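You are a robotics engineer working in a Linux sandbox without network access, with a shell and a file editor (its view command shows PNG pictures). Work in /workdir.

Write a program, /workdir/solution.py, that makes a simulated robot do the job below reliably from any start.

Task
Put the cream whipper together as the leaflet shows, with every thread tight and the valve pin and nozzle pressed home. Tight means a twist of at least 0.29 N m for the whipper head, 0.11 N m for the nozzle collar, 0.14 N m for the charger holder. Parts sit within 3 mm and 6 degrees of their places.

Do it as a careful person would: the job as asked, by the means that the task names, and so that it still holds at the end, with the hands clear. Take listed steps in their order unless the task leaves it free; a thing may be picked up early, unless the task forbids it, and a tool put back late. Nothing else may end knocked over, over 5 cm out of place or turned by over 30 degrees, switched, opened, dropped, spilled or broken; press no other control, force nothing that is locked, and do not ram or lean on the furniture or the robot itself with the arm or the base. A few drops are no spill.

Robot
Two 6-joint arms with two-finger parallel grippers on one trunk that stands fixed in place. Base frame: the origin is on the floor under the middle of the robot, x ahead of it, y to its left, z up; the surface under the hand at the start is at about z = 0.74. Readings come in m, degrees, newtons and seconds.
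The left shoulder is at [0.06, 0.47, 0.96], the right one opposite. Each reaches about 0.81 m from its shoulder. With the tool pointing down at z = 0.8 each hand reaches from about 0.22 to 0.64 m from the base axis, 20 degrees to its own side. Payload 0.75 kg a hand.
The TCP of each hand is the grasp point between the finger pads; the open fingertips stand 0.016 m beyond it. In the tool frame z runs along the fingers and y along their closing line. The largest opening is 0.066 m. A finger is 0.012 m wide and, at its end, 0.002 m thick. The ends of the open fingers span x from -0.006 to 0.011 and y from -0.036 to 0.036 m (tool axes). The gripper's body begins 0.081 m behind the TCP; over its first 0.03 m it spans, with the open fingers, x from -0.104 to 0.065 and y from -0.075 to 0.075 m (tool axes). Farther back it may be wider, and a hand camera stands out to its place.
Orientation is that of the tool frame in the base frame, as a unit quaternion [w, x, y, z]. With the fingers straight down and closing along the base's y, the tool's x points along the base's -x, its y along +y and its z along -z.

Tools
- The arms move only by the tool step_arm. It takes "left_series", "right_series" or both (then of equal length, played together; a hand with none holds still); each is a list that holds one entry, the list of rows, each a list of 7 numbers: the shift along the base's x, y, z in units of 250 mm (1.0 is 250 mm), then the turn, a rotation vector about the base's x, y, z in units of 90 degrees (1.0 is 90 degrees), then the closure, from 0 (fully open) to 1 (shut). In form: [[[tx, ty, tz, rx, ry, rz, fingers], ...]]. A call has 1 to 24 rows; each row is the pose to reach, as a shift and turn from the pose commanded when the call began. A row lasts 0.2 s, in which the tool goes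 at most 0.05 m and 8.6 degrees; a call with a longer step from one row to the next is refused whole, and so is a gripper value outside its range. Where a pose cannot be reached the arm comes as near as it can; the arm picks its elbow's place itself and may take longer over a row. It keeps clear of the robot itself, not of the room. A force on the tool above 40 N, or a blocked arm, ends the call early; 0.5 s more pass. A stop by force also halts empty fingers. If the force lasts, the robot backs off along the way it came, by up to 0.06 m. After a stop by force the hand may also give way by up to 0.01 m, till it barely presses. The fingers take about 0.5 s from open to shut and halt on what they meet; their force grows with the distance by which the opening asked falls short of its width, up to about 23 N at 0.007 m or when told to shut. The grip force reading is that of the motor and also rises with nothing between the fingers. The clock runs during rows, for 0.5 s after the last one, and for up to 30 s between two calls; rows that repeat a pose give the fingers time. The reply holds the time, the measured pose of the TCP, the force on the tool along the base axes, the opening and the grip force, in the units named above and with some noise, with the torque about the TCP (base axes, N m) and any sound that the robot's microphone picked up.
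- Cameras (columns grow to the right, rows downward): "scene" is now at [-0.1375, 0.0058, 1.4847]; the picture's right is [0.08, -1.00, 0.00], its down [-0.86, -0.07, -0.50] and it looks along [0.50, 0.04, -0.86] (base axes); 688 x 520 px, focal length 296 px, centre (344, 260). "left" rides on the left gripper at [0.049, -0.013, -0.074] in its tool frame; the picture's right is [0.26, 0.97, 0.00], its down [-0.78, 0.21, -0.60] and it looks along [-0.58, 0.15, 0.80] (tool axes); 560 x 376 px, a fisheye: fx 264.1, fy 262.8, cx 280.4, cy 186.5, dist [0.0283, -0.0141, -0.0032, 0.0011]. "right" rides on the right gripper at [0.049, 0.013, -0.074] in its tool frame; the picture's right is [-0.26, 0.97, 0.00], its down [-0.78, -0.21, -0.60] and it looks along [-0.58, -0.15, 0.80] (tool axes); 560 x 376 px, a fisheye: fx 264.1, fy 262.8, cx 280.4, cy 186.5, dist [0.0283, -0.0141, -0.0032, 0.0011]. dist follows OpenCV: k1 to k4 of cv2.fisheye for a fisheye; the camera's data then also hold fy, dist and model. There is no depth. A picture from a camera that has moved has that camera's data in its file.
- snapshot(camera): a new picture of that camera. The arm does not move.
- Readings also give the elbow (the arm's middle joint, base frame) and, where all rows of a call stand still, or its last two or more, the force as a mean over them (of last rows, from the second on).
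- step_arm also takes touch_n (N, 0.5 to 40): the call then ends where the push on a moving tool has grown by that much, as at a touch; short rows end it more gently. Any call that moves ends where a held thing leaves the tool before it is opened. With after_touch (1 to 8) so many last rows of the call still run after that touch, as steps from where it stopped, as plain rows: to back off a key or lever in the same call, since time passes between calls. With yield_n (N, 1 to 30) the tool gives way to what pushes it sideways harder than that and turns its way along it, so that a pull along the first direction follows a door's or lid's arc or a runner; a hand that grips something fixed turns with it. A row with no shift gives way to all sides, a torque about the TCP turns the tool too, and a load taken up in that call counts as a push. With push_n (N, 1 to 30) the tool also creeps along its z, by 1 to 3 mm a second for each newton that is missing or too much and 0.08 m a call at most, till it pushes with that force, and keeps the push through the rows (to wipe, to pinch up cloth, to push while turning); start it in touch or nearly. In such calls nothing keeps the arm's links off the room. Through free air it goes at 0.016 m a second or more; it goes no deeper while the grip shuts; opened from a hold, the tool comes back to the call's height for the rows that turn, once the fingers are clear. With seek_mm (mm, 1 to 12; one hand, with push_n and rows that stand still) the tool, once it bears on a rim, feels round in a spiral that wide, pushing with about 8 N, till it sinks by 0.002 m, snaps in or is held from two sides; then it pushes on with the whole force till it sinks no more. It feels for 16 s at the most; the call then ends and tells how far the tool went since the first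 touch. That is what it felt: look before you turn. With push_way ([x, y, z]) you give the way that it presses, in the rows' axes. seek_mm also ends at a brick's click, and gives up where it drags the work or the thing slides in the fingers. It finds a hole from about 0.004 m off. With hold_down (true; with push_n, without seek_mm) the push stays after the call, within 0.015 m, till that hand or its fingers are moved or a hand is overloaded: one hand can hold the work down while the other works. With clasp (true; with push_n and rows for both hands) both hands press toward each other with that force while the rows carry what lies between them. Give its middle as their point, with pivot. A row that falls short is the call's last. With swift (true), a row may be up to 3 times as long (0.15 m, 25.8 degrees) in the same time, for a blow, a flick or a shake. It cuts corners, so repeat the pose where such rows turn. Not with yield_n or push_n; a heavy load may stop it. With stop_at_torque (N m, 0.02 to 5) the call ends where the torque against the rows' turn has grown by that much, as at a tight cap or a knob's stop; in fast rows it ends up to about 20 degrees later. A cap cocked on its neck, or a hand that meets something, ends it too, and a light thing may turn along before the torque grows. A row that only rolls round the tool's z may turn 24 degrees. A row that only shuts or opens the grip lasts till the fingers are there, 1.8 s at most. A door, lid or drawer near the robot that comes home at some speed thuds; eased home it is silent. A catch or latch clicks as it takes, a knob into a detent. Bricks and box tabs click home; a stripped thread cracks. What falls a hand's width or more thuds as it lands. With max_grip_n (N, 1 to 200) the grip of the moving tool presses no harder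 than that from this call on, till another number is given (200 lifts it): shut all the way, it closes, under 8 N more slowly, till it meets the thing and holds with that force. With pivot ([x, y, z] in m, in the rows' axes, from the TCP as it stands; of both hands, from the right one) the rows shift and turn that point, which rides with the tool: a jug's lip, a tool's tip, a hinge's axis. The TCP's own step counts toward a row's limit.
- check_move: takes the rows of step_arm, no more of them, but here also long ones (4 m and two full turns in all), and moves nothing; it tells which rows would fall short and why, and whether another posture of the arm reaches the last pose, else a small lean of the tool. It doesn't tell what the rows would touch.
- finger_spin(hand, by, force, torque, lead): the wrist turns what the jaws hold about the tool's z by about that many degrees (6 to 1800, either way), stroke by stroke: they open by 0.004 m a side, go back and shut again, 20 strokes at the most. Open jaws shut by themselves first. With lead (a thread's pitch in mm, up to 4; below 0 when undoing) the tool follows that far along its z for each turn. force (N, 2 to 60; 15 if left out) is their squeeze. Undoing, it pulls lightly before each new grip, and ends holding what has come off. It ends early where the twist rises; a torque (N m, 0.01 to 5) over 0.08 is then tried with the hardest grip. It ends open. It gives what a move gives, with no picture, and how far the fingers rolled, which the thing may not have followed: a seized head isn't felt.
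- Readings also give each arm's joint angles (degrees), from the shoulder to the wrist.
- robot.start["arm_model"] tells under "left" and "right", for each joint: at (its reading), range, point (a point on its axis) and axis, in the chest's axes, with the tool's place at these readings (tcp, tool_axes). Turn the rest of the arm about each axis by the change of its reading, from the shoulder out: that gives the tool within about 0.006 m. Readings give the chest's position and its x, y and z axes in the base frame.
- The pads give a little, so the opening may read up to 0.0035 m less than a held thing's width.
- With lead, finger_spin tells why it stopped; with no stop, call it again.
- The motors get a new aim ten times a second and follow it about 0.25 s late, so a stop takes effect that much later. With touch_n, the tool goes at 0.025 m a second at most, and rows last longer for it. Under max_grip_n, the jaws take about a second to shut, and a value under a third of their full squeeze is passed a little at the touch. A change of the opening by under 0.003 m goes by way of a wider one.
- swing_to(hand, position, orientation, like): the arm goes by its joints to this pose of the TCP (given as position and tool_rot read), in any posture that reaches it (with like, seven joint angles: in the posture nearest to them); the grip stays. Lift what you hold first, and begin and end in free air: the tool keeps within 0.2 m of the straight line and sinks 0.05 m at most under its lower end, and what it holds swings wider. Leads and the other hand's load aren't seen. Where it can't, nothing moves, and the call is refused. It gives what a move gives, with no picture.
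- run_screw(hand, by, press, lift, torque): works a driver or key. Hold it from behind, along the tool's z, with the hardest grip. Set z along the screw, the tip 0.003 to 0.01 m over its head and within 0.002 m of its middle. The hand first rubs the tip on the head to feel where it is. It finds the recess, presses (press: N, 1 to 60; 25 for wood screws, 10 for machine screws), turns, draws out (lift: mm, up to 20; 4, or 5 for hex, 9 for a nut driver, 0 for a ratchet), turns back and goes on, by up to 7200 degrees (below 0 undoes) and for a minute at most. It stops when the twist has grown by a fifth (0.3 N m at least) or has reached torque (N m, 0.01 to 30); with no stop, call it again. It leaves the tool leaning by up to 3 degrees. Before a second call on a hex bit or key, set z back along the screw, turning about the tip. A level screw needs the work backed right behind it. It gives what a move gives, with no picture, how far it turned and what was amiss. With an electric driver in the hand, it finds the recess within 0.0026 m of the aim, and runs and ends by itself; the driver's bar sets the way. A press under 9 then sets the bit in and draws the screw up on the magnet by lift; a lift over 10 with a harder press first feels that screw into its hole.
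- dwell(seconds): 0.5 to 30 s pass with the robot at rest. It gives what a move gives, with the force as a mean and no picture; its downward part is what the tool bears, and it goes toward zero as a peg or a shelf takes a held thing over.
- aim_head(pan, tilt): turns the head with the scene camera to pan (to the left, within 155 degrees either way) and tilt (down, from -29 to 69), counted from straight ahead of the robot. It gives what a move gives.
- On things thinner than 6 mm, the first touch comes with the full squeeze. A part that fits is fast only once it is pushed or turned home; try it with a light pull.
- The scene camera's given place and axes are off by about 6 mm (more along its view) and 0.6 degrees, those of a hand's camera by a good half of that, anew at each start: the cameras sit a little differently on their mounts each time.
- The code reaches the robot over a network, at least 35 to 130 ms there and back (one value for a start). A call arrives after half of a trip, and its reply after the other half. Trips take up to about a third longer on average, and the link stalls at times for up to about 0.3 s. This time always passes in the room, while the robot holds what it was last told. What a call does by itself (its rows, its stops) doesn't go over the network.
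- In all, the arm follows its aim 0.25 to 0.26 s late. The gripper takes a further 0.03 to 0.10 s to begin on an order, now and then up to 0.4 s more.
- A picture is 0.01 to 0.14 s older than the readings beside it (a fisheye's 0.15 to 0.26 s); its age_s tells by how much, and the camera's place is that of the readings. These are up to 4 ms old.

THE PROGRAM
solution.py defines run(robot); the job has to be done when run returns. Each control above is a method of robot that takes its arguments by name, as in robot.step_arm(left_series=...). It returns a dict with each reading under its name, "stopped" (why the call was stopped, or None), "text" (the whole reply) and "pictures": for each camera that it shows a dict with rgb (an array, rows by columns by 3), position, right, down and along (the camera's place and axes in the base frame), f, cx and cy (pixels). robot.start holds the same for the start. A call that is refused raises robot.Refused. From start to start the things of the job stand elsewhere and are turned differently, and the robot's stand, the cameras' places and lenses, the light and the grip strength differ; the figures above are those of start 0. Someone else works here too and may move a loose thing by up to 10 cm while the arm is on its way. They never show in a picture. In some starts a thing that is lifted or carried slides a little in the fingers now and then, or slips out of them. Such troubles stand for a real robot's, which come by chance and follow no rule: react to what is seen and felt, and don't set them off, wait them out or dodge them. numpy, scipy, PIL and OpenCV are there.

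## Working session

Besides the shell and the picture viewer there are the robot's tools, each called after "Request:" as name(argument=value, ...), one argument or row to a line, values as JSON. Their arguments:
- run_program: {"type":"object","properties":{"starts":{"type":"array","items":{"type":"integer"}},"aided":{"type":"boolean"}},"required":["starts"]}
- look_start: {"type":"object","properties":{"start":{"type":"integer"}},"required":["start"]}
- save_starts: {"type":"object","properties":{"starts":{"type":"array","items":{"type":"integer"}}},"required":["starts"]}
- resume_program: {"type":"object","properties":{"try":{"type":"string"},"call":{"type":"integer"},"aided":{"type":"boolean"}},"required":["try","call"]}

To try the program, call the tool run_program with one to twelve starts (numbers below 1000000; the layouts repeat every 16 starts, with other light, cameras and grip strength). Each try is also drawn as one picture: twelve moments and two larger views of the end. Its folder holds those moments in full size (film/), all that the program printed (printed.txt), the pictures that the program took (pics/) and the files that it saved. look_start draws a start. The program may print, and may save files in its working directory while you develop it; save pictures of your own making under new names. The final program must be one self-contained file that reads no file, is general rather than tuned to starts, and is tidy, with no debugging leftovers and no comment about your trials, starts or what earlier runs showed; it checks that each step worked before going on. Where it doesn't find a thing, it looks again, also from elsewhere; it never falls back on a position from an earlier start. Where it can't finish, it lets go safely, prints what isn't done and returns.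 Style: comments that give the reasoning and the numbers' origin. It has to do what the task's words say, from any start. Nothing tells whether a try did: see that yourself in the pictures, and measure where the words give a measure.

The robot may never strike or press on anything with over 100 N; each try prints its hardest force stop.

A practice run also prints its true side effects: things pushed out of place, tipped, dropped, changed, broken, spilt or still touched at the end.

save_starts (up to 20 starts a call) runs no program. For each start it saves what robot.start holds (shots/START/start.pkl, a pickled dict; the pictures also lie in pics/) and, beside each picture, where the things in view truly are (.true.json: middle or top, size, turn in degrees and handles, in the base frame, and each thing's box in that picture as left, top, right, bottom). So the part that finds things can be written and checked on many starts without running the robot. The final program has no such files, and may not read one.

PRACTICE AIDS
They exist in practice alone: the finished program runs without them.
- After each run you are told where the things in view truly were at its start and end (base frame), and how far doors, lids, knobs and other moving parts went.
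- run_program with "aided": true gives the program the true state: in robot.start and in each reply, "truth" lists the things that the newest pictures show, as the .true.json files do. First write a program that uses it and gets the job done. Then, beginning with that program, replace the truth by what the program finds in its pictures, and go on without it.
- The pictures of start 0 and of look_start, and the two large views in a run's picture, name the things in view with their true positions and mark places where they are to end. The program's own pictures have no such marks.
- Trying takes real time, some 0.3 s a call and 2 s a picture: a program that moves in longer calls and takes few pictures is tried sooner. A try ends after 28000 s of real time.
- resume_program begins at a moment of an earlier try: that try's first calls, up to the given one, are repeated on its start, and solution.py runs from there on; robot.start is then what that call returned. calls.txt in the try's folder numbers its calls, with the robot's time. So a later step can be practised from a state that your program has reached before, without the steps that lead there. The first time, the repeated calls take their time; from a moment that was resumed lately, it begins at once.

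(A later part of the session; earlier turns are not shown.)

```bash
cd /workdir/dev; cat src/35_find.py; cat src/20_shapes.py
```

```text
# ---------------------------------------------------------------------------------------------
# Finding things whose place is not known: each shape is slid over the table, and scored by the
# share of its edges that the pictures bear out.
# ---------------------------------------------------------------------------------------------

def sheet(x, y, z, step):
    return np.stack(np.meshgrid(*(np.linspace(a, b, 1 + int(np.ceil((b - a) / step - 1e-6)))
                                  for a, b in (x, y, z))), -1).reshape(-1, 3)


CELL, TILE = 3 * MM, 48 * MM  # a cell is a pixel of the scene camera; over a tile a view is linear
CHANCE = 0.2  # the score of a shape laid over clutter; where it belongs it scores 0.35 to 0.75
FAIR, SURE = 0.3, 0.38
UPRIGHT = [np.eye(3)]
TUMBLED = [rot_y(np.pi)] + [rot_z(heading) @ rot_y(np.pi / 2) for heading in ROUND]


class Finder:
    """Searches pictures whose cameras' poses are known to a few mm, in the table's frame."""

    def __init__(self, world, pictures):
        self.world, self.pictures = world, pictures
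        self.table = world.pose("table")

    def boards(self, colour, slack=1.3):
        """For each picture, what an edge at a pixel scores, and whether the pixel counts.

        The layers for the edges' directions lie one under the other, so that one lookup does all.
        """
        boards, worth = [], np.uint8(255 * np.exp(-(np.arange(256) / 4 / slack) ** 2))
        for picture in self.pictures:
            counts = np.pad(picture.clear[3:-3, 3:-3], 3)
            near = cv2.LUT(picture.edges, worth) * (counts * picture.tints[colour])
            board = np.stack(np.broadcast_arrays(near, counts), -1)
            boards.append(board.reshape(-1, picture.size[0], 2))
        return boards

    def match(self, boards, group, P, reach):
        """Slides a group of shapes up to `reach` from P. Returns the best score and pose."""
        shifts = sheet((-reach, reach), (-reach, reach), (0, 0), CELL)
        side = int(np.sqrt(len(shifts)))
        shifts[:, 2] = self.world.ground(carry(P, group[0][0].middle) + shifts)
        T, moves = self.table @ P, np.float32(np.c_[shifts, np.ones(len(shifts))])
        total, count = 0, 0
        for picture, board in zip(self.pictures, boards):
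            uv = picture.pixels(carry(T, group[0][0].middle))
            if not (abs(uv - picture.centre) < picture.size / 2 + 20).all():
                continue
            eye = carry(inverse(T), picture.pose[:3, 3])
            points, tangents = visible_edges(group, group, eye, picture.focal[0])
            points = carry(T, points)
            uv, slopes = picture.slopes(points)
            along = np.einsum("pck,pk->pc", slopes, tangents @ T[:3, :3].T)
            layer = picture.direction(along[:, ::-1] * [1, -1])
            u, v = (moves @ np.float32(np.c_[slopes[:, k], uv[:, k]].T) for k in (0, 1))
            v = np.clip(v, 0, np.float32(picture.size[1] - 1)) + np.float32(layer * picture.size[1])
            score, shown = cv2.reduce(cv2.remap(board, u, v, cv2.INTER_NEAREST), 1, cv2.REDUCE_SUM,
                                      dtype=cv2.CV_32F)[:, 0].T
            score = (score / 255 - CHANCE * shown).reshape(side, side)
            # Each view may be off by a cell.
            total += (score + 2 * cv2.dilate(score, np.ones((3, 3)))).ravel() / 3
            count += 0.75 * shown + 0.25 * len(points)
        scores = CHANCE + np.atleast_1d(total / (count + 30))  # few points prove little
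        return scores.max(), shifted(P, shifts[scores.argmax()])

    def tiles(self, shape, area):
        """The area's tiles with a spot round which most views show edges of the right colour."""
        tiles = sheet(*area, (0, 0), TILE)
        spots = (tiles[:, None] + sheet((-2, 2), (-2, 2), (0, 0), 1) * TILE / 5
                 + UP * min(shape.radius, shape.height / 2))
        votes = np.zeros(spots.shape[:2])
        for picture in self.pictures:
            edges = (picture.edges.min(0) == 0) & (picture.clear > 0) & picture.tints[shape.colour]
            free = cv2.distanceTransform(np.uint8(~edges), cv2.DIST_L2, 3)
            uv, slopes = picture.slopes(carry(self.table, spots.reshape(-1, 3)))
            reach = (shape.radius + 6 * MM) * np.linalg.norm(slopes, axis=2).max(1)
            near = np.where(picture.at(free, uv) < reach, 1, -1)
            votes += (picture.shows(uv, picture.clear) * near).reshape(votes.shape)
        return tiles[votes.max(1) > 0]

    def group(self, name):
        if name in self.world.parent:
            return self.world.group(self.world.riders(name), name)
        return [(SHAPES[name], pose())]

    def cores(self, name):
        """What of a thing, and of all that it bears, is round about its axis."""
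        return [(part.core, T) for part, T in self.group(name) if np.hypot(*T[:2, 3]) < 5 * MM]

    def search(self, name, area, turns):
        """The best score and pose of a thing, with all that it bears, turned one of these ways."""
        shape, group = SHAPES[name], self.group(name)
        boards = self.boards(shape.colour)

        def best(group, spots, turns, reach):
            found = [self.match(boards, group, shape.resting(spot, R), reach)
                     for spot in spots for R in turns if shape.stays(R)]
            # With 25 ways to lie, clutter comes to match one of them: each gets a handicap.
            return max(((score - 0.05 * (P[2, 2] < 0.9), P) for score, P in found),
                       key=first, default=(0, None))

        score, P = best(self.cores(name), self.tiles(shape, area), turns, TILE / 2)
        if score and any(part.lines for part, _ in group):
            spins = [P[:3, :3] @ rot_z(a) for a in np.arange(0, 360, 8) * DEG]
            P = best(group, [carry(P, shape.middle) * [1, 1, 0]], spins, CELL)[1]
        return score, P

    def blank(self, name):
        """Blanks a known thing in all pictures, so that no other one claims its edges."""
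        shape, corners = SHAPES[name], np.array(list(product((-1, 1), repeat=3)))
        lumps = [shape.hull] if name in PARTS else [
            carry(T, corners * (half + [more, more, 0])) for T, half, more in shape.blocks]
        for picture, lump in product(self.pictures, lumps):
            picture.cover(picture.clear, carry(self.world.pose(name), lump), 1)

    def identify(self, names, area, last):
        """Enters these things in the world: those still in their `last` pose, then plain cases."""
        self.blank("tray")
        self.blank("leaflet")
        names = sorted(names, key=lambda name: (name != "bottle", SHAPES[name].colour is None,
                                                -SHAPES[name].radius))
        areas = dict.fromkeys(names, area)
        for turns in (None, UPRIGHT, UPRIGHT + TUMBLED):
            for name in [name for name in names if turns or name in last]:
                colour = SHAPES[name].colour
                score, P = (self.search(name, areas[name], turns) if turns else
                            self.match(self.boards(colour), self.cores(name), last[name], 3 * CELL))
                if score > (SURE if turns is UPRIGHT else FAIR - 0.08 * (colour in VIVID)):
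                    names.remove(name)
                    self.world.stand(name, P, 4)
                    for part in self.world.riders(name):
                        self.blank(part)
                elif score > FAIR + 0.03:  # it is about there, but may have fallen over
                    areas[name] = P[:2, 3:] + [-TILE, TILE]
        if names:
            raise Trouble("not found: " + ", ".join(names))

    def on_table(self, uv, height):
        """The points at this height over the table that the scene camera has at these pixels."""
        picture = self.pictures[0]
        T = inverse(self.table) @ picture.pose
        rays = np.c_[(uv - picture.centre) / picture.focal, np.ones(len(uv))] @ T[:3, :3].T
        return T[:3, 3] + rays * (height - T[2, 3]) / rays[:, 2:]

    def tray(self):
        """The tray is the largest blue patch."""
        blue = np.uint8(self.pictures[0].colours["blue"])
        count, labels, stats, _ = cv2.connectedComponentsWithStats(
            cv2.morphologyEx(blue, cv2.MORPH_OPEN, np.ones((3, 3))))
        if count > 1:
            patch = np.argwhere(labels == 1 + stats[1:, cv2.CC_STAT_AREA].argmax())[:, ::-1]
            middle, size, turn = cv2.minAreaRect(np.float32(self.on_table(patch, 6 * MM)[:, :2]))
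            if np.allclose(sorted(size)[::-1], 2 * TRAY_HALF, atol=0.04):
                return pose([*middle, 0], rot_z((turn + 90 * (size[0] < size[1])) % 180 * DEG))
        raise Trouble("the tray is not in view")

    def leaflet(self):
        """The leaflet stands behind the tray, facing the robot."""
        group, tray = [(SHAPES["leaflet"], pose())], self.world.local("tray")[:3, 3]
        spots = tray + sheet((0.12, 0.36), (-0.48, 0.48), (0, 0), TILE)
        boards = self.boards(None, slack=2.5)
        score, P = max((self.match(boards, group, pose(spot, rot_z(turn * DEG)), TILE / 2)
                        for spot in spots for turn in range(-114, -65, 4)), key=first)
        if score < SURE:
            raise Trouble("the leaflet is not in view")
        return P

    def front(self):
        """The table's front edge: the first sharp step in brightness from the tray on."""
        picture, tray = self.pictures[0], self.world.local("tray")[:3, 3]
        xs = tray[0] - np.arange(0.11, 0.35, CELL)
        points = carry(self.table, [sheet((x, x), (-0.4, 0.2), (0, 0), 0.01) for x in xs])
        across = picture.gaps(picture.edges, picture.pixels(points),
                              picture.normals(points, np.eye(3)[1]))
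        return xs[np.argmax(np.median(across, axis=1) < 1.5)]


# ---------------------------------------------------------------------------------------------
# Shapes, measured in close pictures of the parts. Sizes are in mm; each part stands on z = 0
# the way up that it has in the leaflet.
# ---------------------------------------------------------------------------------------------

def block(x, y, z, rounding=0, R=np.eye(3)):
    """A box to keep clear of, by its spans in mm; `rounding` widens it all round its z."""
    spans = np.array([x, y, z]) * MM
    return pose(R @ spans.mean(1), R), np.ptp(spans, axis=1) / 2, rounding * MM


class Shape:
    """Turned solids about upright axes, plus straight edges.

    A solid is (x, y, profile). The profile runs from the foot up the outside and down the
    inside, as (radius, height, shows): `shows` has "c" if the circle there makes a good edge in
    a picture, and "s" if the side from there to the next point makes a good silhouette.
    A line is (from, to, facing): it only shows from the side that `facing` points to.
    """

    def __init__(self, colour, solids=(), lines=(), blocks=()):
        self.colour, self.blocks, self.bulges = colour, list(blocks), list(blocks)
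        self.circles, self.sides, walls = [], [], [np.zeros((0, 6))]
        for x, y, profile in solids:
            for (r0, z0, shows), (r1, z1, _) in zip(profile, profile[1:] + profile[:1]):
                wall = np.array([x, y, r0, z0, r1, z1 + 1e-3 * (z0 == z1)]) * MM
                if r0 or r1:
                    walls.append(wall[None])
                if "c" in shows:
                    self.circles.append(wall[:4])
                if "s" in shows:
                    self.sides.append(wall)
                if z1 > z0 and r0:
                    self.blocks.append(block((x, x), (y, y), (z0, z1), max(r0, r1)))
        self.walls = np.vstack(walls)
        self.lines = [(np.array(a) * MM, np.array(b) * MM, np.array(n)) for a, b, n in lines]
        ring = np.arange(16) * np.pi / 8
        self.hull = np.array([(x + r * np.cos(a), y + r * np.sin(a), z)
                              for x, y, r, z in self.walls[:, :4] for a in ring]
                             + [end for line in self.lines for end in line[:2]])
        self.height = self.hull[:, 2].max()
        self.radius = max((r for _, _, r, _ in self.circles), default=0)
        self.middle = UP * self.height / 2
        self.core = Shape(colour, solids[:1]) if len(solids) > 1 else self

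    def stays(self, R):
        """Whether R is a way for it to stay.

        A slim part does not stand on a narrow top, and a flat ring is the same either way up.
        """
        top = np.hypot(*self.hull[self.hull[:, 2] > self.height - MM, :2].T).max()
        return R[2, 2] > -0.5 or 0.2 < top / self.height < 2

    def resting(self, spot, R):
        """The pose, turned by R, in which it rests on the point `spot` with its middle over it."""
        return pose(spot - (R @ self.middle) * [1, 1, 0] - UP * (self.hull @ R[2]).min(), R)

    def outline(self, eye, step):
        """Points on the edges seen from `eye`, about `step` apart, and the edges' directions."""
        points, tangents = [], []

        def straight(a, b):
            n = int(np.clip(np.linalg.norm(b - a) / step, 2, 20))
            points.append(a + np.outer((np.arange(n) + 1) / (n + 1), b - a))
            tangents.append(np.tile(unit(b - a), (n, 1)))

        for x, y, r, z in self.circles:
            a = np.linspace(0, 2 * np.pi, int(np.clip(2 * np.pi * r / step, 8, 40)), endpoint=False)
            points.append(np.c_[x + r * np.cos(a), y + r * np.sin(a), z + 0 * a])
            tangents.append(np.c_[-np.sin(a), np.cos(a), 0 * a])
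        for x, y, r0, z0, r1, z1 in self.sides:
            # A cone's silhouettes lie where the line of sight grazes it.
            graze = (r0 + (r1 - r0) * (eye[2] - z0) / (z1 - z0)) / np.hypot(eye[0] - x, eye[1] - y)
            for turn in (-1, 1) if abs(graze) < 0.95 else ():
                a = np.arctan2(eye[1] - y, eye[0] - x) + turn * np.arccos(graze)
                straight(*(np.array([x + r * np.cos(a), y + r * np.sin(a), z])
                           for r, z in ((r0, z0), (r1, z1))))
        for a, b, facing in self.lines:
            if (eye - a) @ facing >= 0:
                straight(a, b)
        return np.vstack(points), np.vstack(tangents)

    def hides(self, points, eye):
        """Which points lie behind one of the solids' walls, as seen from `eye`."""
        x, y, r0, z0, r1, z1 = self.walls.T
        far = np.linalg.norm(eye - points, axis=1, keepdims=True)
        dx, dy, dz = ((eye - points) / far).T[..., None]
        px, py, pz = points[:, :1] - x, points[:, 1:2] - y, points[:, 2:]
        slope = (r1 - r0) / (z1 - z0)
        r = r0 + slope * (pz - z0)
        a = dx * dx + dy * dy - (slope * dz) ** 2 + 1e-12
        b = px * dx + py * dy - r * slope * dz
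        square = b * b - a * (px * px + py * py - r * r)
        hidden = np.zeros(len(points), bool)
        for root in (-1, 1):
            t = (root * np.sqrt(np.maximum(square, 0)) - b) / a
            along = (pz + t * dz - z0) / (z1 - z0)
            hidden |= ((square > 0) & (t > MM) & (t < far) & (along >= 0) & (along <= 1)).any(1)
        return hidden


def visible_edges(shown, hiding, eye, focal):
    """The edges, some 4 pixels apart, of (shape, pose) pairs that other such pairs don't hide."""
    points, tangents = [], []
    for shape, T in shown:
        own = carry(inverse(T), eye)
        at, along = shape.outline(own, 4 * np.linalg.norm(own - shape.middle) / focal)
        points.append(carry(T, at))
        tangents.append(along @ T[:3, :3].T)
    points, tangents = np.vstack(points), np.vstack(tangents)
    for shape, T in hiding:
        into = inverse(T)
        seen = ~shape.hides(carry(into, points), carry(into, eye))
        points, tangents = points[seen], tangents[seen]
    return points, tangents


def tray_lines():
    """A side's foot bounds the blue where its wall faces the camera, else its top does."""
    lines = []
    for turn, (foot, top, half) in enumerate([(133.9, 135, 83), (94.6, 95, 123)] * 2):
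        R = rot_z(turn * np.pi / 2)
        for out, z, way in ((foot, 0, 1), (top, 12.2, -1)):
            lines.append((R @ [out, -half, z], R @ [out, half, z], way * R[:, 0]))
    return lines


def loop_lines(*corners):
    return [(a, b, (0, 0, 0)) for a, b in zip(corners, corners[1:] + corners[:1])]


def finger_shape(width):
    """Both fingers' outlines in the tool's frame: the far edge, the tip and the back."""
    lines = []
    for side in (-1, 1):
        for a, b, facing in (((-2.9, 0.1, 14), (-24.1, 6.0, -45), -side),
                             ((7, 0, 16.5), (-2, 0, 16.5), -side),
                             ((8.45, 3.45, 13), (14.1, 15.4, -15), 0)):
            a, b = ((x, side * (width / MM / 2 + y), z) for x, y, z in (a, b))
            lines.append((a, b, (0, facing, 0)))
    return Shape(None, lines=lines)


# What one finger covers in its camera's picture, as two convex lumps: blade and knuckle.
# The second number counts outward from the pad.
FINGER_LUMPS = [np.array(lump) * MM for lump in (
    [(-2.5, 0, 16.5), (8, 0, 16.5), (8, 2.5, 16.5), (-2.5, 2.5, 16.5), (-32, 8, -67),
     (16, 4, -25), (16, 20, -25), (-32, 30, -67), (16, 8, -67), (16, 30, -67)],
    [(x, y, z) for x, z in ((14, -24), (22, -28), (26, -36), (26, -46), (14, -67), (0, -40))
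     for y in (4 - (z + 24) / 10, 22 - (z + 24) / 2.5)])]


def lever_lines():
    """The head's lever, a wedge. A top edge shows well only with the head's top behind it."""
    def corner(side, y, z):
        return 7 * side, y, z
    lines = [(corner(-1, y, z), corner(1, y, z), facing) for y, z, facing in (
        (14, 36.4, (0, 1, 0)), (14, 31.3, (0, -1, 0)), (35.6, 39.8, (0, -1, 1)))]
    for side in (-1, 1):
        lines += [(corner(side, 14, 36.4), corner(side, 35.6, 39.8), (-side, 0, 0)),
                  (corner(side, 14, 31.3), corner(side, 25.8, 31.3), (side, 0, 0)),
                  (corner(side, 25.8, 31.3), corner(side, 36.5, 38.8), (side, 0, 0))]
    return lines


TRAY_HALF, TRAY_FLOOR = np.array([135, 95]) * MM, 4 * MM
OUTLET, INLET = -14, 16  # along the head's x; its lever points along its y

SHAPES = {
    "tray": Shape("blue", lines=tray_lines(), blocks=[
        *(block((-133, 133), (y, y), (0, 12), 2) for y in (-93, 93)),
        *(block((x, x), (-93, 93), (0, 12), 2) for x in (-133, 133)),
        # A socket on the side toward the robot, and a peg on the other.
        block((5, 5), (50, 50), (0, 18), 8), block((5, 5), (-50, -50), (0, 18), 5)]),
    "leaflet": Shape(None, lines=loop_lines((-209.7, -95.8, 5), (209.7, -95.8, 5),
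                                            (209.7, 54, 265), (-209.7, 54, 265)), blocks=[
        block((-210, 210), (-96, 97), (0, 10)),
        block((-210, 210), (-86, -30), (-44, 258), 0, rot_exp([-30 * DEG, 0, 0]))]),
    "bottle": Shape(None, [(0, 0, [
        (0, 0, ""), (32.2, 0, "c"), (33, 1, "s"), (33, 124.5, "c"), (30.9, 129.5, "c"),
        (23.5, 129.5, "s"), (23.5, 151.3, "c"), (21.9, 151.3, "c"), (21.9, 100, ""),
        (0, 100, "")])]),
    "gasket": Shape("red", [(0, 0, [
        (25.3, 0, "c"), (29.7, 0, "c"), (29.7, 7.4, "c"), (25.3, 7.4, "c")])]),
    "sieve": Shape(None, [(0, 0, [
        (0, 0, ""), (19.2, 0, "c"), (20, 1, "s"), (20, 23.3, ""), (23.2, 23.3, "cs"),
        (23.3, 31.3, "c"), (17.6, 31.3, "c"), (17.6, 3, ""), (0, 3, "")])]),
    "head": Shape(None, [
        (0, 0, [(0, 0, ""), (30, 0, "cs"), (30, 29.4, "c"), (27.4, 31.3, "c"), (0, 31.3, "")]),
        (OUTLET, 0, [(0, 31.3, ""), (8.1, 31.3, "cs"), (8, 41.2, ""), (7.7, 41.7, "c"),
                     (5.5, 41.7, "c"), (5.5, 31.3, "")]),
        (INLET, 0, [(0, 31.3, ""), (5.9, 31.3, "cs"), (5.9, 43.5, ""), (4.8, 44.4, "c"),
                    (0, 44.4, "")])],
        lever_lines(), [block((-7, 7), (14, 36.5), (31, 40))]),
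    "pin": Shape("brass", [(0, 0, [
        (0, 0, ""), (3.6, 0, "c"), (4.6, 1, "s"), (4.6, 9.8, ""), (6, 9.8, "cs"), (6, 21.1, "c"),
        (5.4, 22, "c"), (0, 22, "")])]),
    "collar": Shape("black", [(0, 0, [
        (0, 0, ""), (12, 0, "cs"), (12, 27.6, "c"), (6, 27.6, "s"), (6, 37.6, ""), (4.7, 38.5, "c"),
        (0, 38.5, "")])]),
    "nozzle": Shape("red", [(0, 0, [
        (0, 0, ""), (9.2, 0, "cs"), (9.2, 12.6, "s"), (6.9, 29.5, "c"), (4.7, 29.5, "c"),
        (4.7, 5, ""), (0, 5, "")])]),
    "holder": Shape(None, [(0, 0, [
        (0, 0, ""), (12.5, 0, "cs"), (12.4, 78, ""), (6.9, 85.8, "c"), (0, 85.8, "")])]),
}
PARTS = ("bottle", "gasket", "sieve", "head", "pin", "collar", "nozzle", "holder")
```

```bash
cd /workdir/dev; cat src/30_world.py; cat src/50_arm.py
```

```text
# ---------------------------------------------------------------------------------------------
# What is where. One Kalman filter holds the things' poses together with the robot's own errors
# (joint offsets, camera mounts), so every picture of a known shape also calibrates the arm.
# ---------------------------------------------------------------------------------------------

def spread(tilt=0.0, yaw=0.0, flat=0.0, z=0.0):
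    """A twist's standard deviations from degrees and mm."""
    return np.array([tilt * DEG, tilt * DEG, yaw * DEG, flat * MM, flat * MM, z * MM])


TABLE_Z = 0.74
FITS = 0.55  # a thing is seen when this share of its edges is found
PRIORS = {
    "joints": np.array([2, 2, 2, 3, 3, 4]) * DEG,  # the task: 2 to 6 degrees at the fingers
    "flex": spread(0.15, 0.15, 1.0, 1.0),  # what joint offsets do not explain; it fades with travel
    "camera": spread(0.3, 0.3, 3, 3),  # the task: half of the scene camera's error
    "scene": spread(0.6, 0.6, 6, 8),
    "table": spread(z=4),
}


class World:
    def __init__(self, link):
        self.link = link
        self.random = np.random.default_rng(0)
        names = [hand + " " + kind for hand in HANDS for kind in ("joints", "flex", "camera")]
        names += ["scene", "table", *SHAPES]
        self.slot = {name: slice(6 * k, 6 * k + 6) for k, name in enumerate(names)}
        self.x = np.zeros(6 * len(names))
        self.cov = np.diag(np.concatenate(
            [PRIORS.get(name.split()[-1], np.zeros(6)) for name in names]) ** 2)
        # Each frame is a twist in x away from `base`, its pose in its parent's frame.
        self.base, self.parent = {"table": pose(UP * TABLE_Z)}, {"table": None}
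        self.missed = Counter()  # how many close looks in a row have not found each part
        self.unseen = 0  # while parts are being looked for, the arms stay above this height
        self.last = {hand: link.drives[hand].q for hand in HANDS}
        for hand in HANDS:
            given = Picture(hand, link.robot.start["pictures"][hand]).pose
            self.base[hand + " camera"] = inverse(self.pose(hand)) @ given
            self.parent[hand + " camera"] = hand

    # -- frames ---------------------------------------------------------------------------------

    def frame(self, name):
        """A frame's pose, and the Jacobian of its twist by the state."""
        J = np.zeros((6, len(self.x)))
        if name is None:
            return np.eye(4), J
        if name in HANDS:
            drive, joints, flex = self.link.drives[name], *(
                self.slot[name + kind] for kind in (" joints", " flex"))
            q = drive.q + self.x[joints]
            J[:, joints], J[:, flex] = drive.chain.jacobian(q), np.eye(6)
            return twisted(drive.chain.forward(q), self.x[flex]), J
        above, J = self.frame(self.parent[name])
        T = above @ self.local(name)
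        J[3:] -= skew(T[:3, 3] - above[:3, 3]) @ J[:3]
        J[:, self.slot[name]] += np.kron(np.eye(2), above[:3, :3])
        return T, J

    def pose(self, name):
        return self.frame(name)[0]

    def local(self, name):
        return twisted(self.base[name], self.x[self.slot[name]])

    def things(self):
        return [name for name in SHAPES if name in self.parent]

    def rides_on(self, name, other):
        return name == other or (self.parent.get(name) and self.rides_on(self.parent[name], other))

    def lowest(self, name):
        """The thing that stands on the table and bears this one."""
        return name if self.parent[name] not in SHAPES else self.lowest(self.parent[name])

    def riders(self, name):
        """The thing itself and all that it bears."""
        return [other for other in self.things() if self.rides_on(other, name)]

    def hull(self, name):
        """Points round a thing and all that it bears, in its own frame."""
        return np.vstack([carry(T, shape.hull) for shape, T in self.group(self.riders(name), name)])

    def ground(self, spots):
        """The height over the table of what a thing would stand on there: the table or the tray."""
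        inside = abs(carry(inverse(self.local("tray")), spots)[..., :2]) < TRAY_HALF
        return TRAY_FLOOR * inside.all(-1)

    def put(self, name, parent, local, doubt):
        """Sets a frame anew, forgetting what was known of it."""
        slot = self.slot[name]
        self.parent[name], self.base[name], self.x[slot] = parent, local, 0
        self.cov[slot], self.cov[:, slot] = 0, 0
        self.loosen(name, doubt)

    def stand(self, name, P, doubt):
        """Enters a thing as resting on the table in about this pose, give or take `doubt` mm."""
        shape, upright = SHAPES[name], P[2, 2] > 0.9
        spot = carry(P, shape.middle) * [1, 1, 0]
        P = shape.resting(spot + UP * self.ground(spot), rot_z(yaw_of(P)) if upright else P[:3, :3])
        self.put(name, "table", P, spread(0, 4, doubt, 0) if upright else spread(5, 8, doubt, 1.5))

    def loosen(self, name, doubt, about=None):
        """Adds doubt; its turns are about the frame's origin, or a point in the parent's frame."""
        root = np.diag(doubt)
        if about is not None:
            root[3:] -= skew(self.local(name)[:3, 3] - about) @ root[:3]
        self.cov[self.slot[name], self.slot[name]] += root @ root.T

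    def hand_over(self, name, parent):
        """Lets a thing ride on another frame from now on, where it is."""
        (T, J), (above, K) = self.frame(name), self.frame(parent)
        K[3:] -= skew(T[:3, 3] - above[:3, 3]) @ K[:3]
        F = np.eye(len(self.x))
        F[self.slot[name]] = np.kron(np.eye(2), above[:3, :3].T) @ (J - K)
        self.cov = F @ self.cov @ F.T
        self.parent[name], self.base[name] = parent, inverse(above) @ T
        self.x[self.slot[name]] = 0

    def fade(self):
        """After travel, the error that an arm had at its last place no longer holds."""
        for hand, drive in self.link.drives.items():
            keep = np.exp(-np.linalg.norm(drive.q - self.last[hand]) / (60 * DEG))
            slot = self.slot[hand + " flex"]
            self.x[slot] *= keep
            self.cov[slot] *= keep
            self.cov[:, slot] *= keep
            self.loosen(hand + " flex", PRIORS["flex"] * np.sqrt(1 - keep ** 2))
            self.last[hand] = drive.q

    # -- matching shapes to pictures --------------------------------------------------------------

    def aim(self, picture):
        """Gives the picture its camera's present pose; returns that pose's Jacobian."""
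        picture.pose, J = self.frame("scene" if picture.camera == "scene"
                                     else picture.camera + " camera")
        return J

    def group(self, names, frame):
        """These things as (shape, pose in that frame) pairs."""
        into = inverse(self.pose(frame))
        return [(SHAPES[name], into @ self.pose(name)) for name in names]

    def outline(self, picture, name):
        """The edges that nothing known hides, of a thing or a hand's fingers, in its own frame."""
        if name in HANDS:
            shape, hiding = finger_shape(self.link.drives[name].width), []
        else:
            shape, hiding = SHAPES[name], self.group(self.things(), name)
        eye = carry(inverse(self.pose(name)), picture.pose[:3, 3])
        return visible_edges([(shape, pose())], hiding, eye, picture.focal[0])

    def project(self, picture, name, points, tangents):
        """Pixels and normals of a thing's points, and the pixels' Jacobian by the state."""
        K = self.aim(picture)
        T, J = self.frame(name)
        points = carry(T, points)
        uv, slope = picture.slopes(points)
        own, camera = (np.dstack([np.cross((points - origin[:3, 3])[:, None], slope), slope])
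                       for origin in (T, picture.pose))
        return uv, picture.normals(points, tangents @ T[:3, :3].T), own @ J - camera @ K

    def guess(self, picture, edges, uv, normals, moves):
        """The best-matching state in standard deviations from the mean, by narrowing samples."""
        _, size, ways = np.linalg.svd(moves.reshape(-1, moves.shape[-1]), full_matrices=False)
        size = size[:6] / np.sqrt(len(uv))
        ways = ways[:6][size > 0.6]
        if not len(ways):
            return np.zeros(moves.shape[-1])
        size, moves = size[:len(ways)], moves @ ways.T
        best, blur = np.zeros((1, len(ways))), 1.5 * size[0]
        while blur > 0.5:
            noise = self.random.normal(size=(1200, len(ways))) * np.minimum(1.5, blur / size)
            tried = np.vstack([best, best[np.arange(1200) % len(best)] + noise])
            at = uv + np.einsum("pck,hk->hpc", moves, tried)
            near = np.exp(-(picture.gaps(edges, at, normals) / max(1.3, blur / 4)) ** 2)
            score = np.where(picture.shows(at, picture.clear), near, 0.3).mean(1)
            best = tried[np.argsort(0.012 * (tried ** 2).sum(1) - score)[:12]]
            blur /= 2.5
        return best[0] @ ways

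    def fit(self, picture, name):
        """Matches one thing (or a hand's fingers) and updates the state if it fits.

        Returns the share of its edges that were found, or 0 if too little of it is in view.
        """
        self.aim(picture)
        points, tangents = self.outline(picture, name)
        uv, normals, J = self.project(picture, name, points, tangents)
        held = self.parent.get(name) == picture.camera  # then the fingers may hide most of it
        if picture.shows(uv, picture.clear).sum() < max(10, 0 if held else 0.3 * len(uv)):
            return 0
        edges, passes = picture.edges, [(picture.light, reach) for reach in (3, 2, 2)]
        if name == "tray":
            # The rim has several edges side by side; only the outer one bounds the blue.
            blue = cv2.GaussianBlur(np.float32(picture.colours["blue"]), (0, 0), 1.2)
            edges, passes[:1] = picture.edge_distances(255 * blue, 100), [(blue, 12), (blue, 4)]
        variance, ways = np.linalg.eigh(self.cov)
        root = ways * np.sqrt(np.maximum(variance, 0))
        start, h = self.x, self.guess(picture, edges, uv, normals, J @ root)
        # A point is good to 0.4 pixel, and the shapes to 0.25 mm.
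        far = np.linalg.norm(carry(self.pose(name), points) - picture.pose[:3, 3], axis=1)
        doubt = np.hypot(0.4, 0.25 * MM * picture.focal[0] / far)
        for layer, reach in passes:
            self.x = start + root @ h
            uv, normals, J = self.project(picture, name, points, tangents)
            shown = picture.shows(uv, picture.clear)
            gap, found = picture.snap(layer, uv, normals, reach)
            A = np.einsum("pc,pck->pk", normals, J) @ root
            wanted = np.where(found, gap, 0) + A @ h
            for _ in range(4):
                weight = (shown & found) / (doubt ** 2 + (wanted - A @ h) ** 2)
                information = np.eye(len(h)) + A.T @ (A * weight[:, None])
                h = np.linalg.solve(information, A.T @ (weight * wanted))
        hits = shown & found & (abs(wanted - A @ h) < 0.3 + doubt)
        colour = SHAPES[name].colour if name in PARTS else None
        if colour in VIVID:
            hits &= picture.at(picture.tints[colour], uv)
        # The small brass pin mirrors its surroundings, which costs it a tenth of its edges.
        share = (hits.sum() / max(shown.sum(), 10) + 0.1 * (colour == "brass")) * (h @ h < 36)
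        if share >= FITS:
            self.x, self.cov = start + root @ h, root @ np.linalg.solve(information, root.T)
        else:
            self.x = start
        self.aim(picture)
        return share

    def choose(self, picture, name, options, enter):
        """Matches a thing, entered in each of these (handicap, pose). True if the best one fits."""
        before, outcomes = (self.x, self.cov, self.base[name]), []
        for handicap, local in options:
            if all(score < 0.92 - handicap for score, _, _ in outcomes):  # few fits are better
                self.x, self.cov = before[0].copy(), before[1].copy()
                enter(local)
                share = self.fit(picture, name)
                after = (self.x, self.cov, self.base[name]) if share >= FITS else before
                outcomes.append((share - handicap, share >= FITS, after))
        _, fits, (self.x, self.cov, self.base[name]) = max(outcomes, key=first)
        return fits

    def prepare(self, picture):
        """Calibrates a hand's camera on its own fingers, then blanks the fingers."""
        self.fade()
        hand = picture.camera
        if hand == "scene":
            if not np.allclose(self.base.get("scene", 0), picture.pose, atol=0.002):
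                self.put("scene", None, picture.pose, PRIORS["scene"])
        elif self.link.drives[hand].closure == 0:
            self.fit(picture, hand)
        self.aim(picture)
        if hand != "scene":
            half = self.link.drives[hand].width / 2
            for side in (-1, 1):
                for lump in FINGER_LUMPS:
                    lump = (lump + [0, half, 0]) * [1, side, 1]
                    picture.cover(picture.clear, carry(self.pose(hand), lump), 3)


# ---------------------------------------------------------------------------------------------
# Moving an arm in true coordinates, clear of everything that is known.
# ---------------------------------------------------------------------------------------------

# Within the box that the task gives, the gripper's body is a cross: the fingers' rail, a bracket
# and the camera, with the wrist behind them. These spans (mm), and the top front edge (x, z) of
# the deck that both arms stand on, are as check_move tells them.
BODY = [((-27, 27), (-75, 75), (-112, -66)), ((-90, -27), (-24, 24), (-140, -83)),
        ((-108, -90), (-24, 24), (-130, -99)), ((27, 65), (-32, 32), (-105, -64)),
        ((-45, 30), (-38, 38), (-170, -112))]
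DECK = np.array([0.193, 0.837])
SKIN = np.vstack([sheet(x, y, (z, z), step) for x, y, ends in BODY
                  for z, step in zip(np.linspace(*ends, 3), (30, 30, 16))]) * MM
# One finger; its second number counts outward from the pad.
FINGER = np.vstack([sheet(x, y, (z, z), 12) for x, y, z in (
    ((-2.5, 8), (0, 2.5), 16.5), ((-5, 10), (0, 6), 8), ((-8, 11), (0, 9), 0),
    ((-12, 13), (0, 14), -11), ((-17, 20), (0, 22), -25), ((-23, 27), (0, 30), -42),
    ((-32, 27), (0, 40), -62))]) * MM
# The forearm's radius, from the elbow to the wrist.
FOREARM = np.array([50] * 10 + [47, 41, 35]) * MM


class Room:
    """A snapshot of the obstacles, for quick distance checks."""

    def __init__(self, world, hand, gone=(), gripped=None):
        # Of a thing that is to be gripped, and what sits on it, only what sticks out is in the way.
        blocks = [(world.pose(name) @ T, half, rounding) for name in world.things()
                  if name not in gone and not world.rides_on(name, hand)
                  for T, half, rounding in (SHAPES[name].bulges
                                            if gripped in (name, world.parent[name])
                                            else SHAPES[name].blocks)]
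        other = world.pose(HANDS[hand == "left"])
        blocks += [(other @ T, half, rounding) for T, half, rounding in (
            block(*spans) for spans in BODY + [((-30, 27), (-70, 70), (-66, 17)),
                                               ((-45, 45), (-45, 45), (-240, -170))])]
        blocks += [(pose(drive.chain.shoulder), np.array([0, 0, 0.05]), 0.08)
                   for drive in world.link.drives.values()]
        self.into = np.float32([inverse(T)[:3] for T, _, _ in blocks]).transpose(1, 0, 2).copy()
        self.half = np.float32([half for _, half, _ in blocks]).T[..., None]
        self.rounding = np.float32([rounding for _, _, rounding in blocks])[:, None]
        self.floor = world.pose("table")[2, 3] + max(TRAY_FLOOR, world.unseen)

    def distances(self, points):
        inside = self.into @ np.float32(np.c_[points, np.ones(len(points))].T)
        x, y, z = np.maximum(abs(inside) - self.half, 0) ** 2
        return np.sqrt((np.maximum(np.sqrt(x + y) - self.rounding, 0) ** 2 + z).min(0))


class Arm:
    def __init__(self, world, hand):
        self.world, self.hand = world, hand
        self.drive = world.link.drives[hand]
        self.chain = self.drive.chain

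    def pose(self):
        return self.world.pose(self.hand)

    def errors(self):
        return (self.world.x[self.world.slot[self.hand + kind]] for kind in (" joints", " flex"))

    def joints(self, T, room=3 * DEG, bend=0):
        """The readings at which the tool truly has this pose, or None if out of reach.

        The wrist must stay 12 degrees from straight, bent as now unless `bend` says which way.
        """
        offsets, flex = self.errors()
        q = self.chain.solve(twisted(T, -flex))
        if q is None:
            return None
        q = wrap(q - offsets)
        bent = q[4] * np.sign(bend or self.drive.q[4]) - 12 * DEG
        return q if min(bent, self.chain.room(q)) > room else None

    def hand_points(self, opening):
        finger = FINGER + [0, opening / 2, 0]
        return np.vstack([finger, finger * [1, -1, 1], SKIN])

    def clearance(self, room, opening=None):
        """A function for the least gap between the arm, with its load, and anything else.

        With `opening` it is for work close in: the load and the fingers' height don't count.
        """
        world, offsets = self.world, next(self.errors())
        points = [self.hand_points(opening or self.drive.width)] + [
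            carry(inverse(self.pose()) @ world.pose(name), SHAPES[name].hull)
            for name in world.things() if world.rides_on(name, self.hand) and not opening]
        points = np.vstack(points)
        low = np.r_[FOREARM > 0, points[:, 2] < (-0.02 if opening else 1)]
        radius = np.r_[FOREARM, np.zeros(len(points))]

        def placed(q):
            _, joints, T = self.chain.frames(q)
            return np.vstack([np.linspace(joints[2], joints[3], len(FOREARM)), carry(T, points)])

        def gap(q):
            # The robot guards its deck by its readings, so both they and the truth must clear it.
            true = placed(q + offsets)
            beyond = np.array([true, placed(q)])[..., ::2] - DECK
            deck = np.linalg.norm(np.maximum(beyond, 0), axis=2)
            return min((np.minimum(room.distances(true), deck) - radius).min(),
                       (true[:, 2] - radius)[low].min() - room.floor)
        return gap

    def travel(self, goal, margin=0.03, low=False):
        """Goes to these joint readings through free air, by way of raised poses if need be.

        The margin is cut, down to 11 mm, where no way is wide enough. With `low` it goes slowly
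        and rather round things than over them, so that a load that slips does not fall far.
        """
        if goal is None:
            raise Trouble(f"that is out of the {self.hand} arm's reach")
        gap, start = self.clearance(Room(self.world, self.hand)), self.drive.q
        ends = [(self.chain.forward(q)[:3, 3], gap(q)) for q in (start, goal)]
        random = self.world.random

        def leg(a, b):
            """The joint-straight path, if it keeps the margin; less only near a tighter end."""
            path = np.linspace(a, b, 3 + int(abs(b - a) @ [0.5, 0.5, 0.4, 0.2, 0.2, 0.12] / 0.012))
            for q in path[random.permutation(len(path))]:
                here = self.chain.forward(q)[:3, 3]
                tight = (least - abs(least) / 5 - MM + 0.15 * np.linalg.norm(here - end)
                         for end, least in ends)
                if gap(q) < min(margin, *tight):
                    return None
            return path

        def raised(q, shift):
            """The hand drawn up, and toward the shoulder as far as reach demands."""
            T = self.chain.forward(q)
            inward = unit((self.chain.shoulder - T[:3, 3]) * [1, 1, 0])
            for pull in np.arange(0, 0.2, 0.02):
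                up = self.chain.solve(shifted(T, shift + pull * inward))
                if (up is not None and self.chain.room(np.r_[up[:5], 0]) > 4 * DEG
                        and up[4] * np.sign(q[4]) > 12 * DEG):
                    return np.r_[up[:5], q[5]]
            return q

        heights = (0, 0.025, 0.05, 0.08, 0.12, 0.17, 0.23, 0.3)
        lifts = [np.outer(pair, UP) for pair in sorted(product(heights, heights), key=sum)]
        lifts += list(random.uniform([-0.12, -0.12, 0], [0.12, 0.12, 0.3], (400, 2, 3)))
        if low:  # these detours come no nearer to the table's edge than the ends do
            x = np.array([end[0] for end, _ in ends])
            detours = random.uniform([-0.1, -0.15, 0], [0.12, 0.15, 0.02], (300, 2, 3))
            detours[..., 0] = np.maximum(detours[..., 0], x.min() - x)
            lifts[1:1] = [np.outer([0.015, 0.015], UP), *sorted(detours, key=np.linalg.norm)]
        for a, b in lifts:
            stops = [start, raised(start, a), raised(goal, b), goal]
            legs = []
            for ends_of_leg in zip(stops, stops[1:]):
                legs.append(leg(*ends_of_leg))
                if legs[-1] is None:
                    break
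            else:
                return self.check(self.drive.follow(np.vstack(legs), PACE * (0.6 if low else 1)))
        if margin < 0.015:
            raise Trouble(f"no free way for the {self.hand} arm")
        self.travel(goal, 0.6 * margin, low)

    def check(self, stop):
        self.world.fade()
        if stop:
            raise Trouble(f"the {self.hand} arm was stopped: {stop}")

    def park(self, level=False):
        """Goes up beside the scene camera's view, the fingers down or, with `level`, ahead."""
        side = np.sign(self.chain.shoulder[1])
        down = self.chain.solve(pose([0.22, side * 0.4, 1.09], rot_z(-side * 20 * DEG) @ DOWN))
        ahead = down * [1, 1, 1, 1, 0, 1] - [0, 0, 0, 0, 25 * DEG, 0]
        here, there = (down if self.drive.q[4] > 0 else ahead), (ahead if level else down)
        if abs(here - self.drive.q).max() > 3 * DEG:
            self.travel(here)
        if here is not there:
            self.drive.swing(there)

    def straight(self, T):
        """The joint path that takes the tool to T along a straight line."""
        here, path = self.pose(), [self.drive.q]
        twist = twist_between(here, T)
        steps = 1 + int(np.linalg.norm(twist[3:]) / 0.005 + np.linalg.norm(twist[:3]) / (3 * DEG))
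        for k in range(1, steps + 1):
            q = self.joints(twisted(here, twist * k / steps), 0.0)
            if q is None or abs(q - path[-1]).max() > 20 * DEG:
                raise Trouble(f"the {self.hand} arm cannot go straight there")
            path.append(q)
        return path

    def line(self, T, pace=0.015, **options):
        self.check(self.drive.follow(self.straight(T), pace, **options))

    def miss(self, T):
        """How far the tool is from T; a degree counts as 1 mm."""
        twist = twist_between(self.pose(), T)
        return max(np.linalg.norm(twist[3:]), np.linalg.norm(twist[:3]) / DEG * MM)

    def settle(self, T, within=0.7 * MM):
        """Goes to T, then takes out what friction and gravity have left over."""
        for _ in range(5):
            if self.miss(T) < within:
                break
            self.line(T)

    def attitudes(self, point, leans, yaws):
        """Tool attitudes with the fingers down, leaning away from the shoulder by `leans`."""
        away = unit((point - self.chain.shoulder) * [1, 1, 0])
        return [(lean, rot_exp(np.cross(away, UP) * lean) @ rot_z(yaw) @ DOWN)
                for lean in leans for yaw in yaws]

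    def snapshot(self):
        reply = self.world.link.call("snapshot", camera=self.hand)
        picture = Picture(self.hand, reply["pictures"][self.hand])
        self.world.prepare(picture)
        return picture

    def gaze(self, point, far, yaws=ROUND, ignore=()):
        """Brings the camera to about `far` from the point, with a free line of sight to it."""
        world, room = self.world, Room(self.world, self.hand)
        gap, eye = self.clearance(room), world.local(self.hand + " camera")[:3, 3]
        # The fingers leave the view free from 4 degrees outside the tool's z to 25 inside.
        sight = unit(np.array([-0.21, -4 * eye[1], 1]))
        options = []
        for lean, R in self.attitudes(point, np.array([0, 15, 30, 45]) * DEG, yaws):
            for more in (1, 1.2, 1.5):
                T = pose(point - R @ (eye + more * far * sight), R)
                q = self.joints(T, 6 * DEG)
                if q is not None:
                    cost = lean + 2 * more + 0.2 * np.linalg.norm(q - self.drive.q)
                    options.append((cost, q, carry(T, eye)))
        others = [(SHAPES[name], inverse(world.pose(name))) for name in world.things()
                  if name not in ignore and not world.rides_on(name, self.hand)]
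        around = point + 0.012 * np.array([[1, 0, 0], [-1, 0, 0], [0, 1, 0], [0, -1, 0]])
        for _, q, place in sorted(options, key=first):
            if gap(q) > 0.025 and not any(shape.hides(carry(into, around), carry(into, place)).any()
                                          for shape, into in others):
                return self.travel(q)
        raise Trouble(f"the {self.hand} camera finds no view of {point.round(2)}")
```

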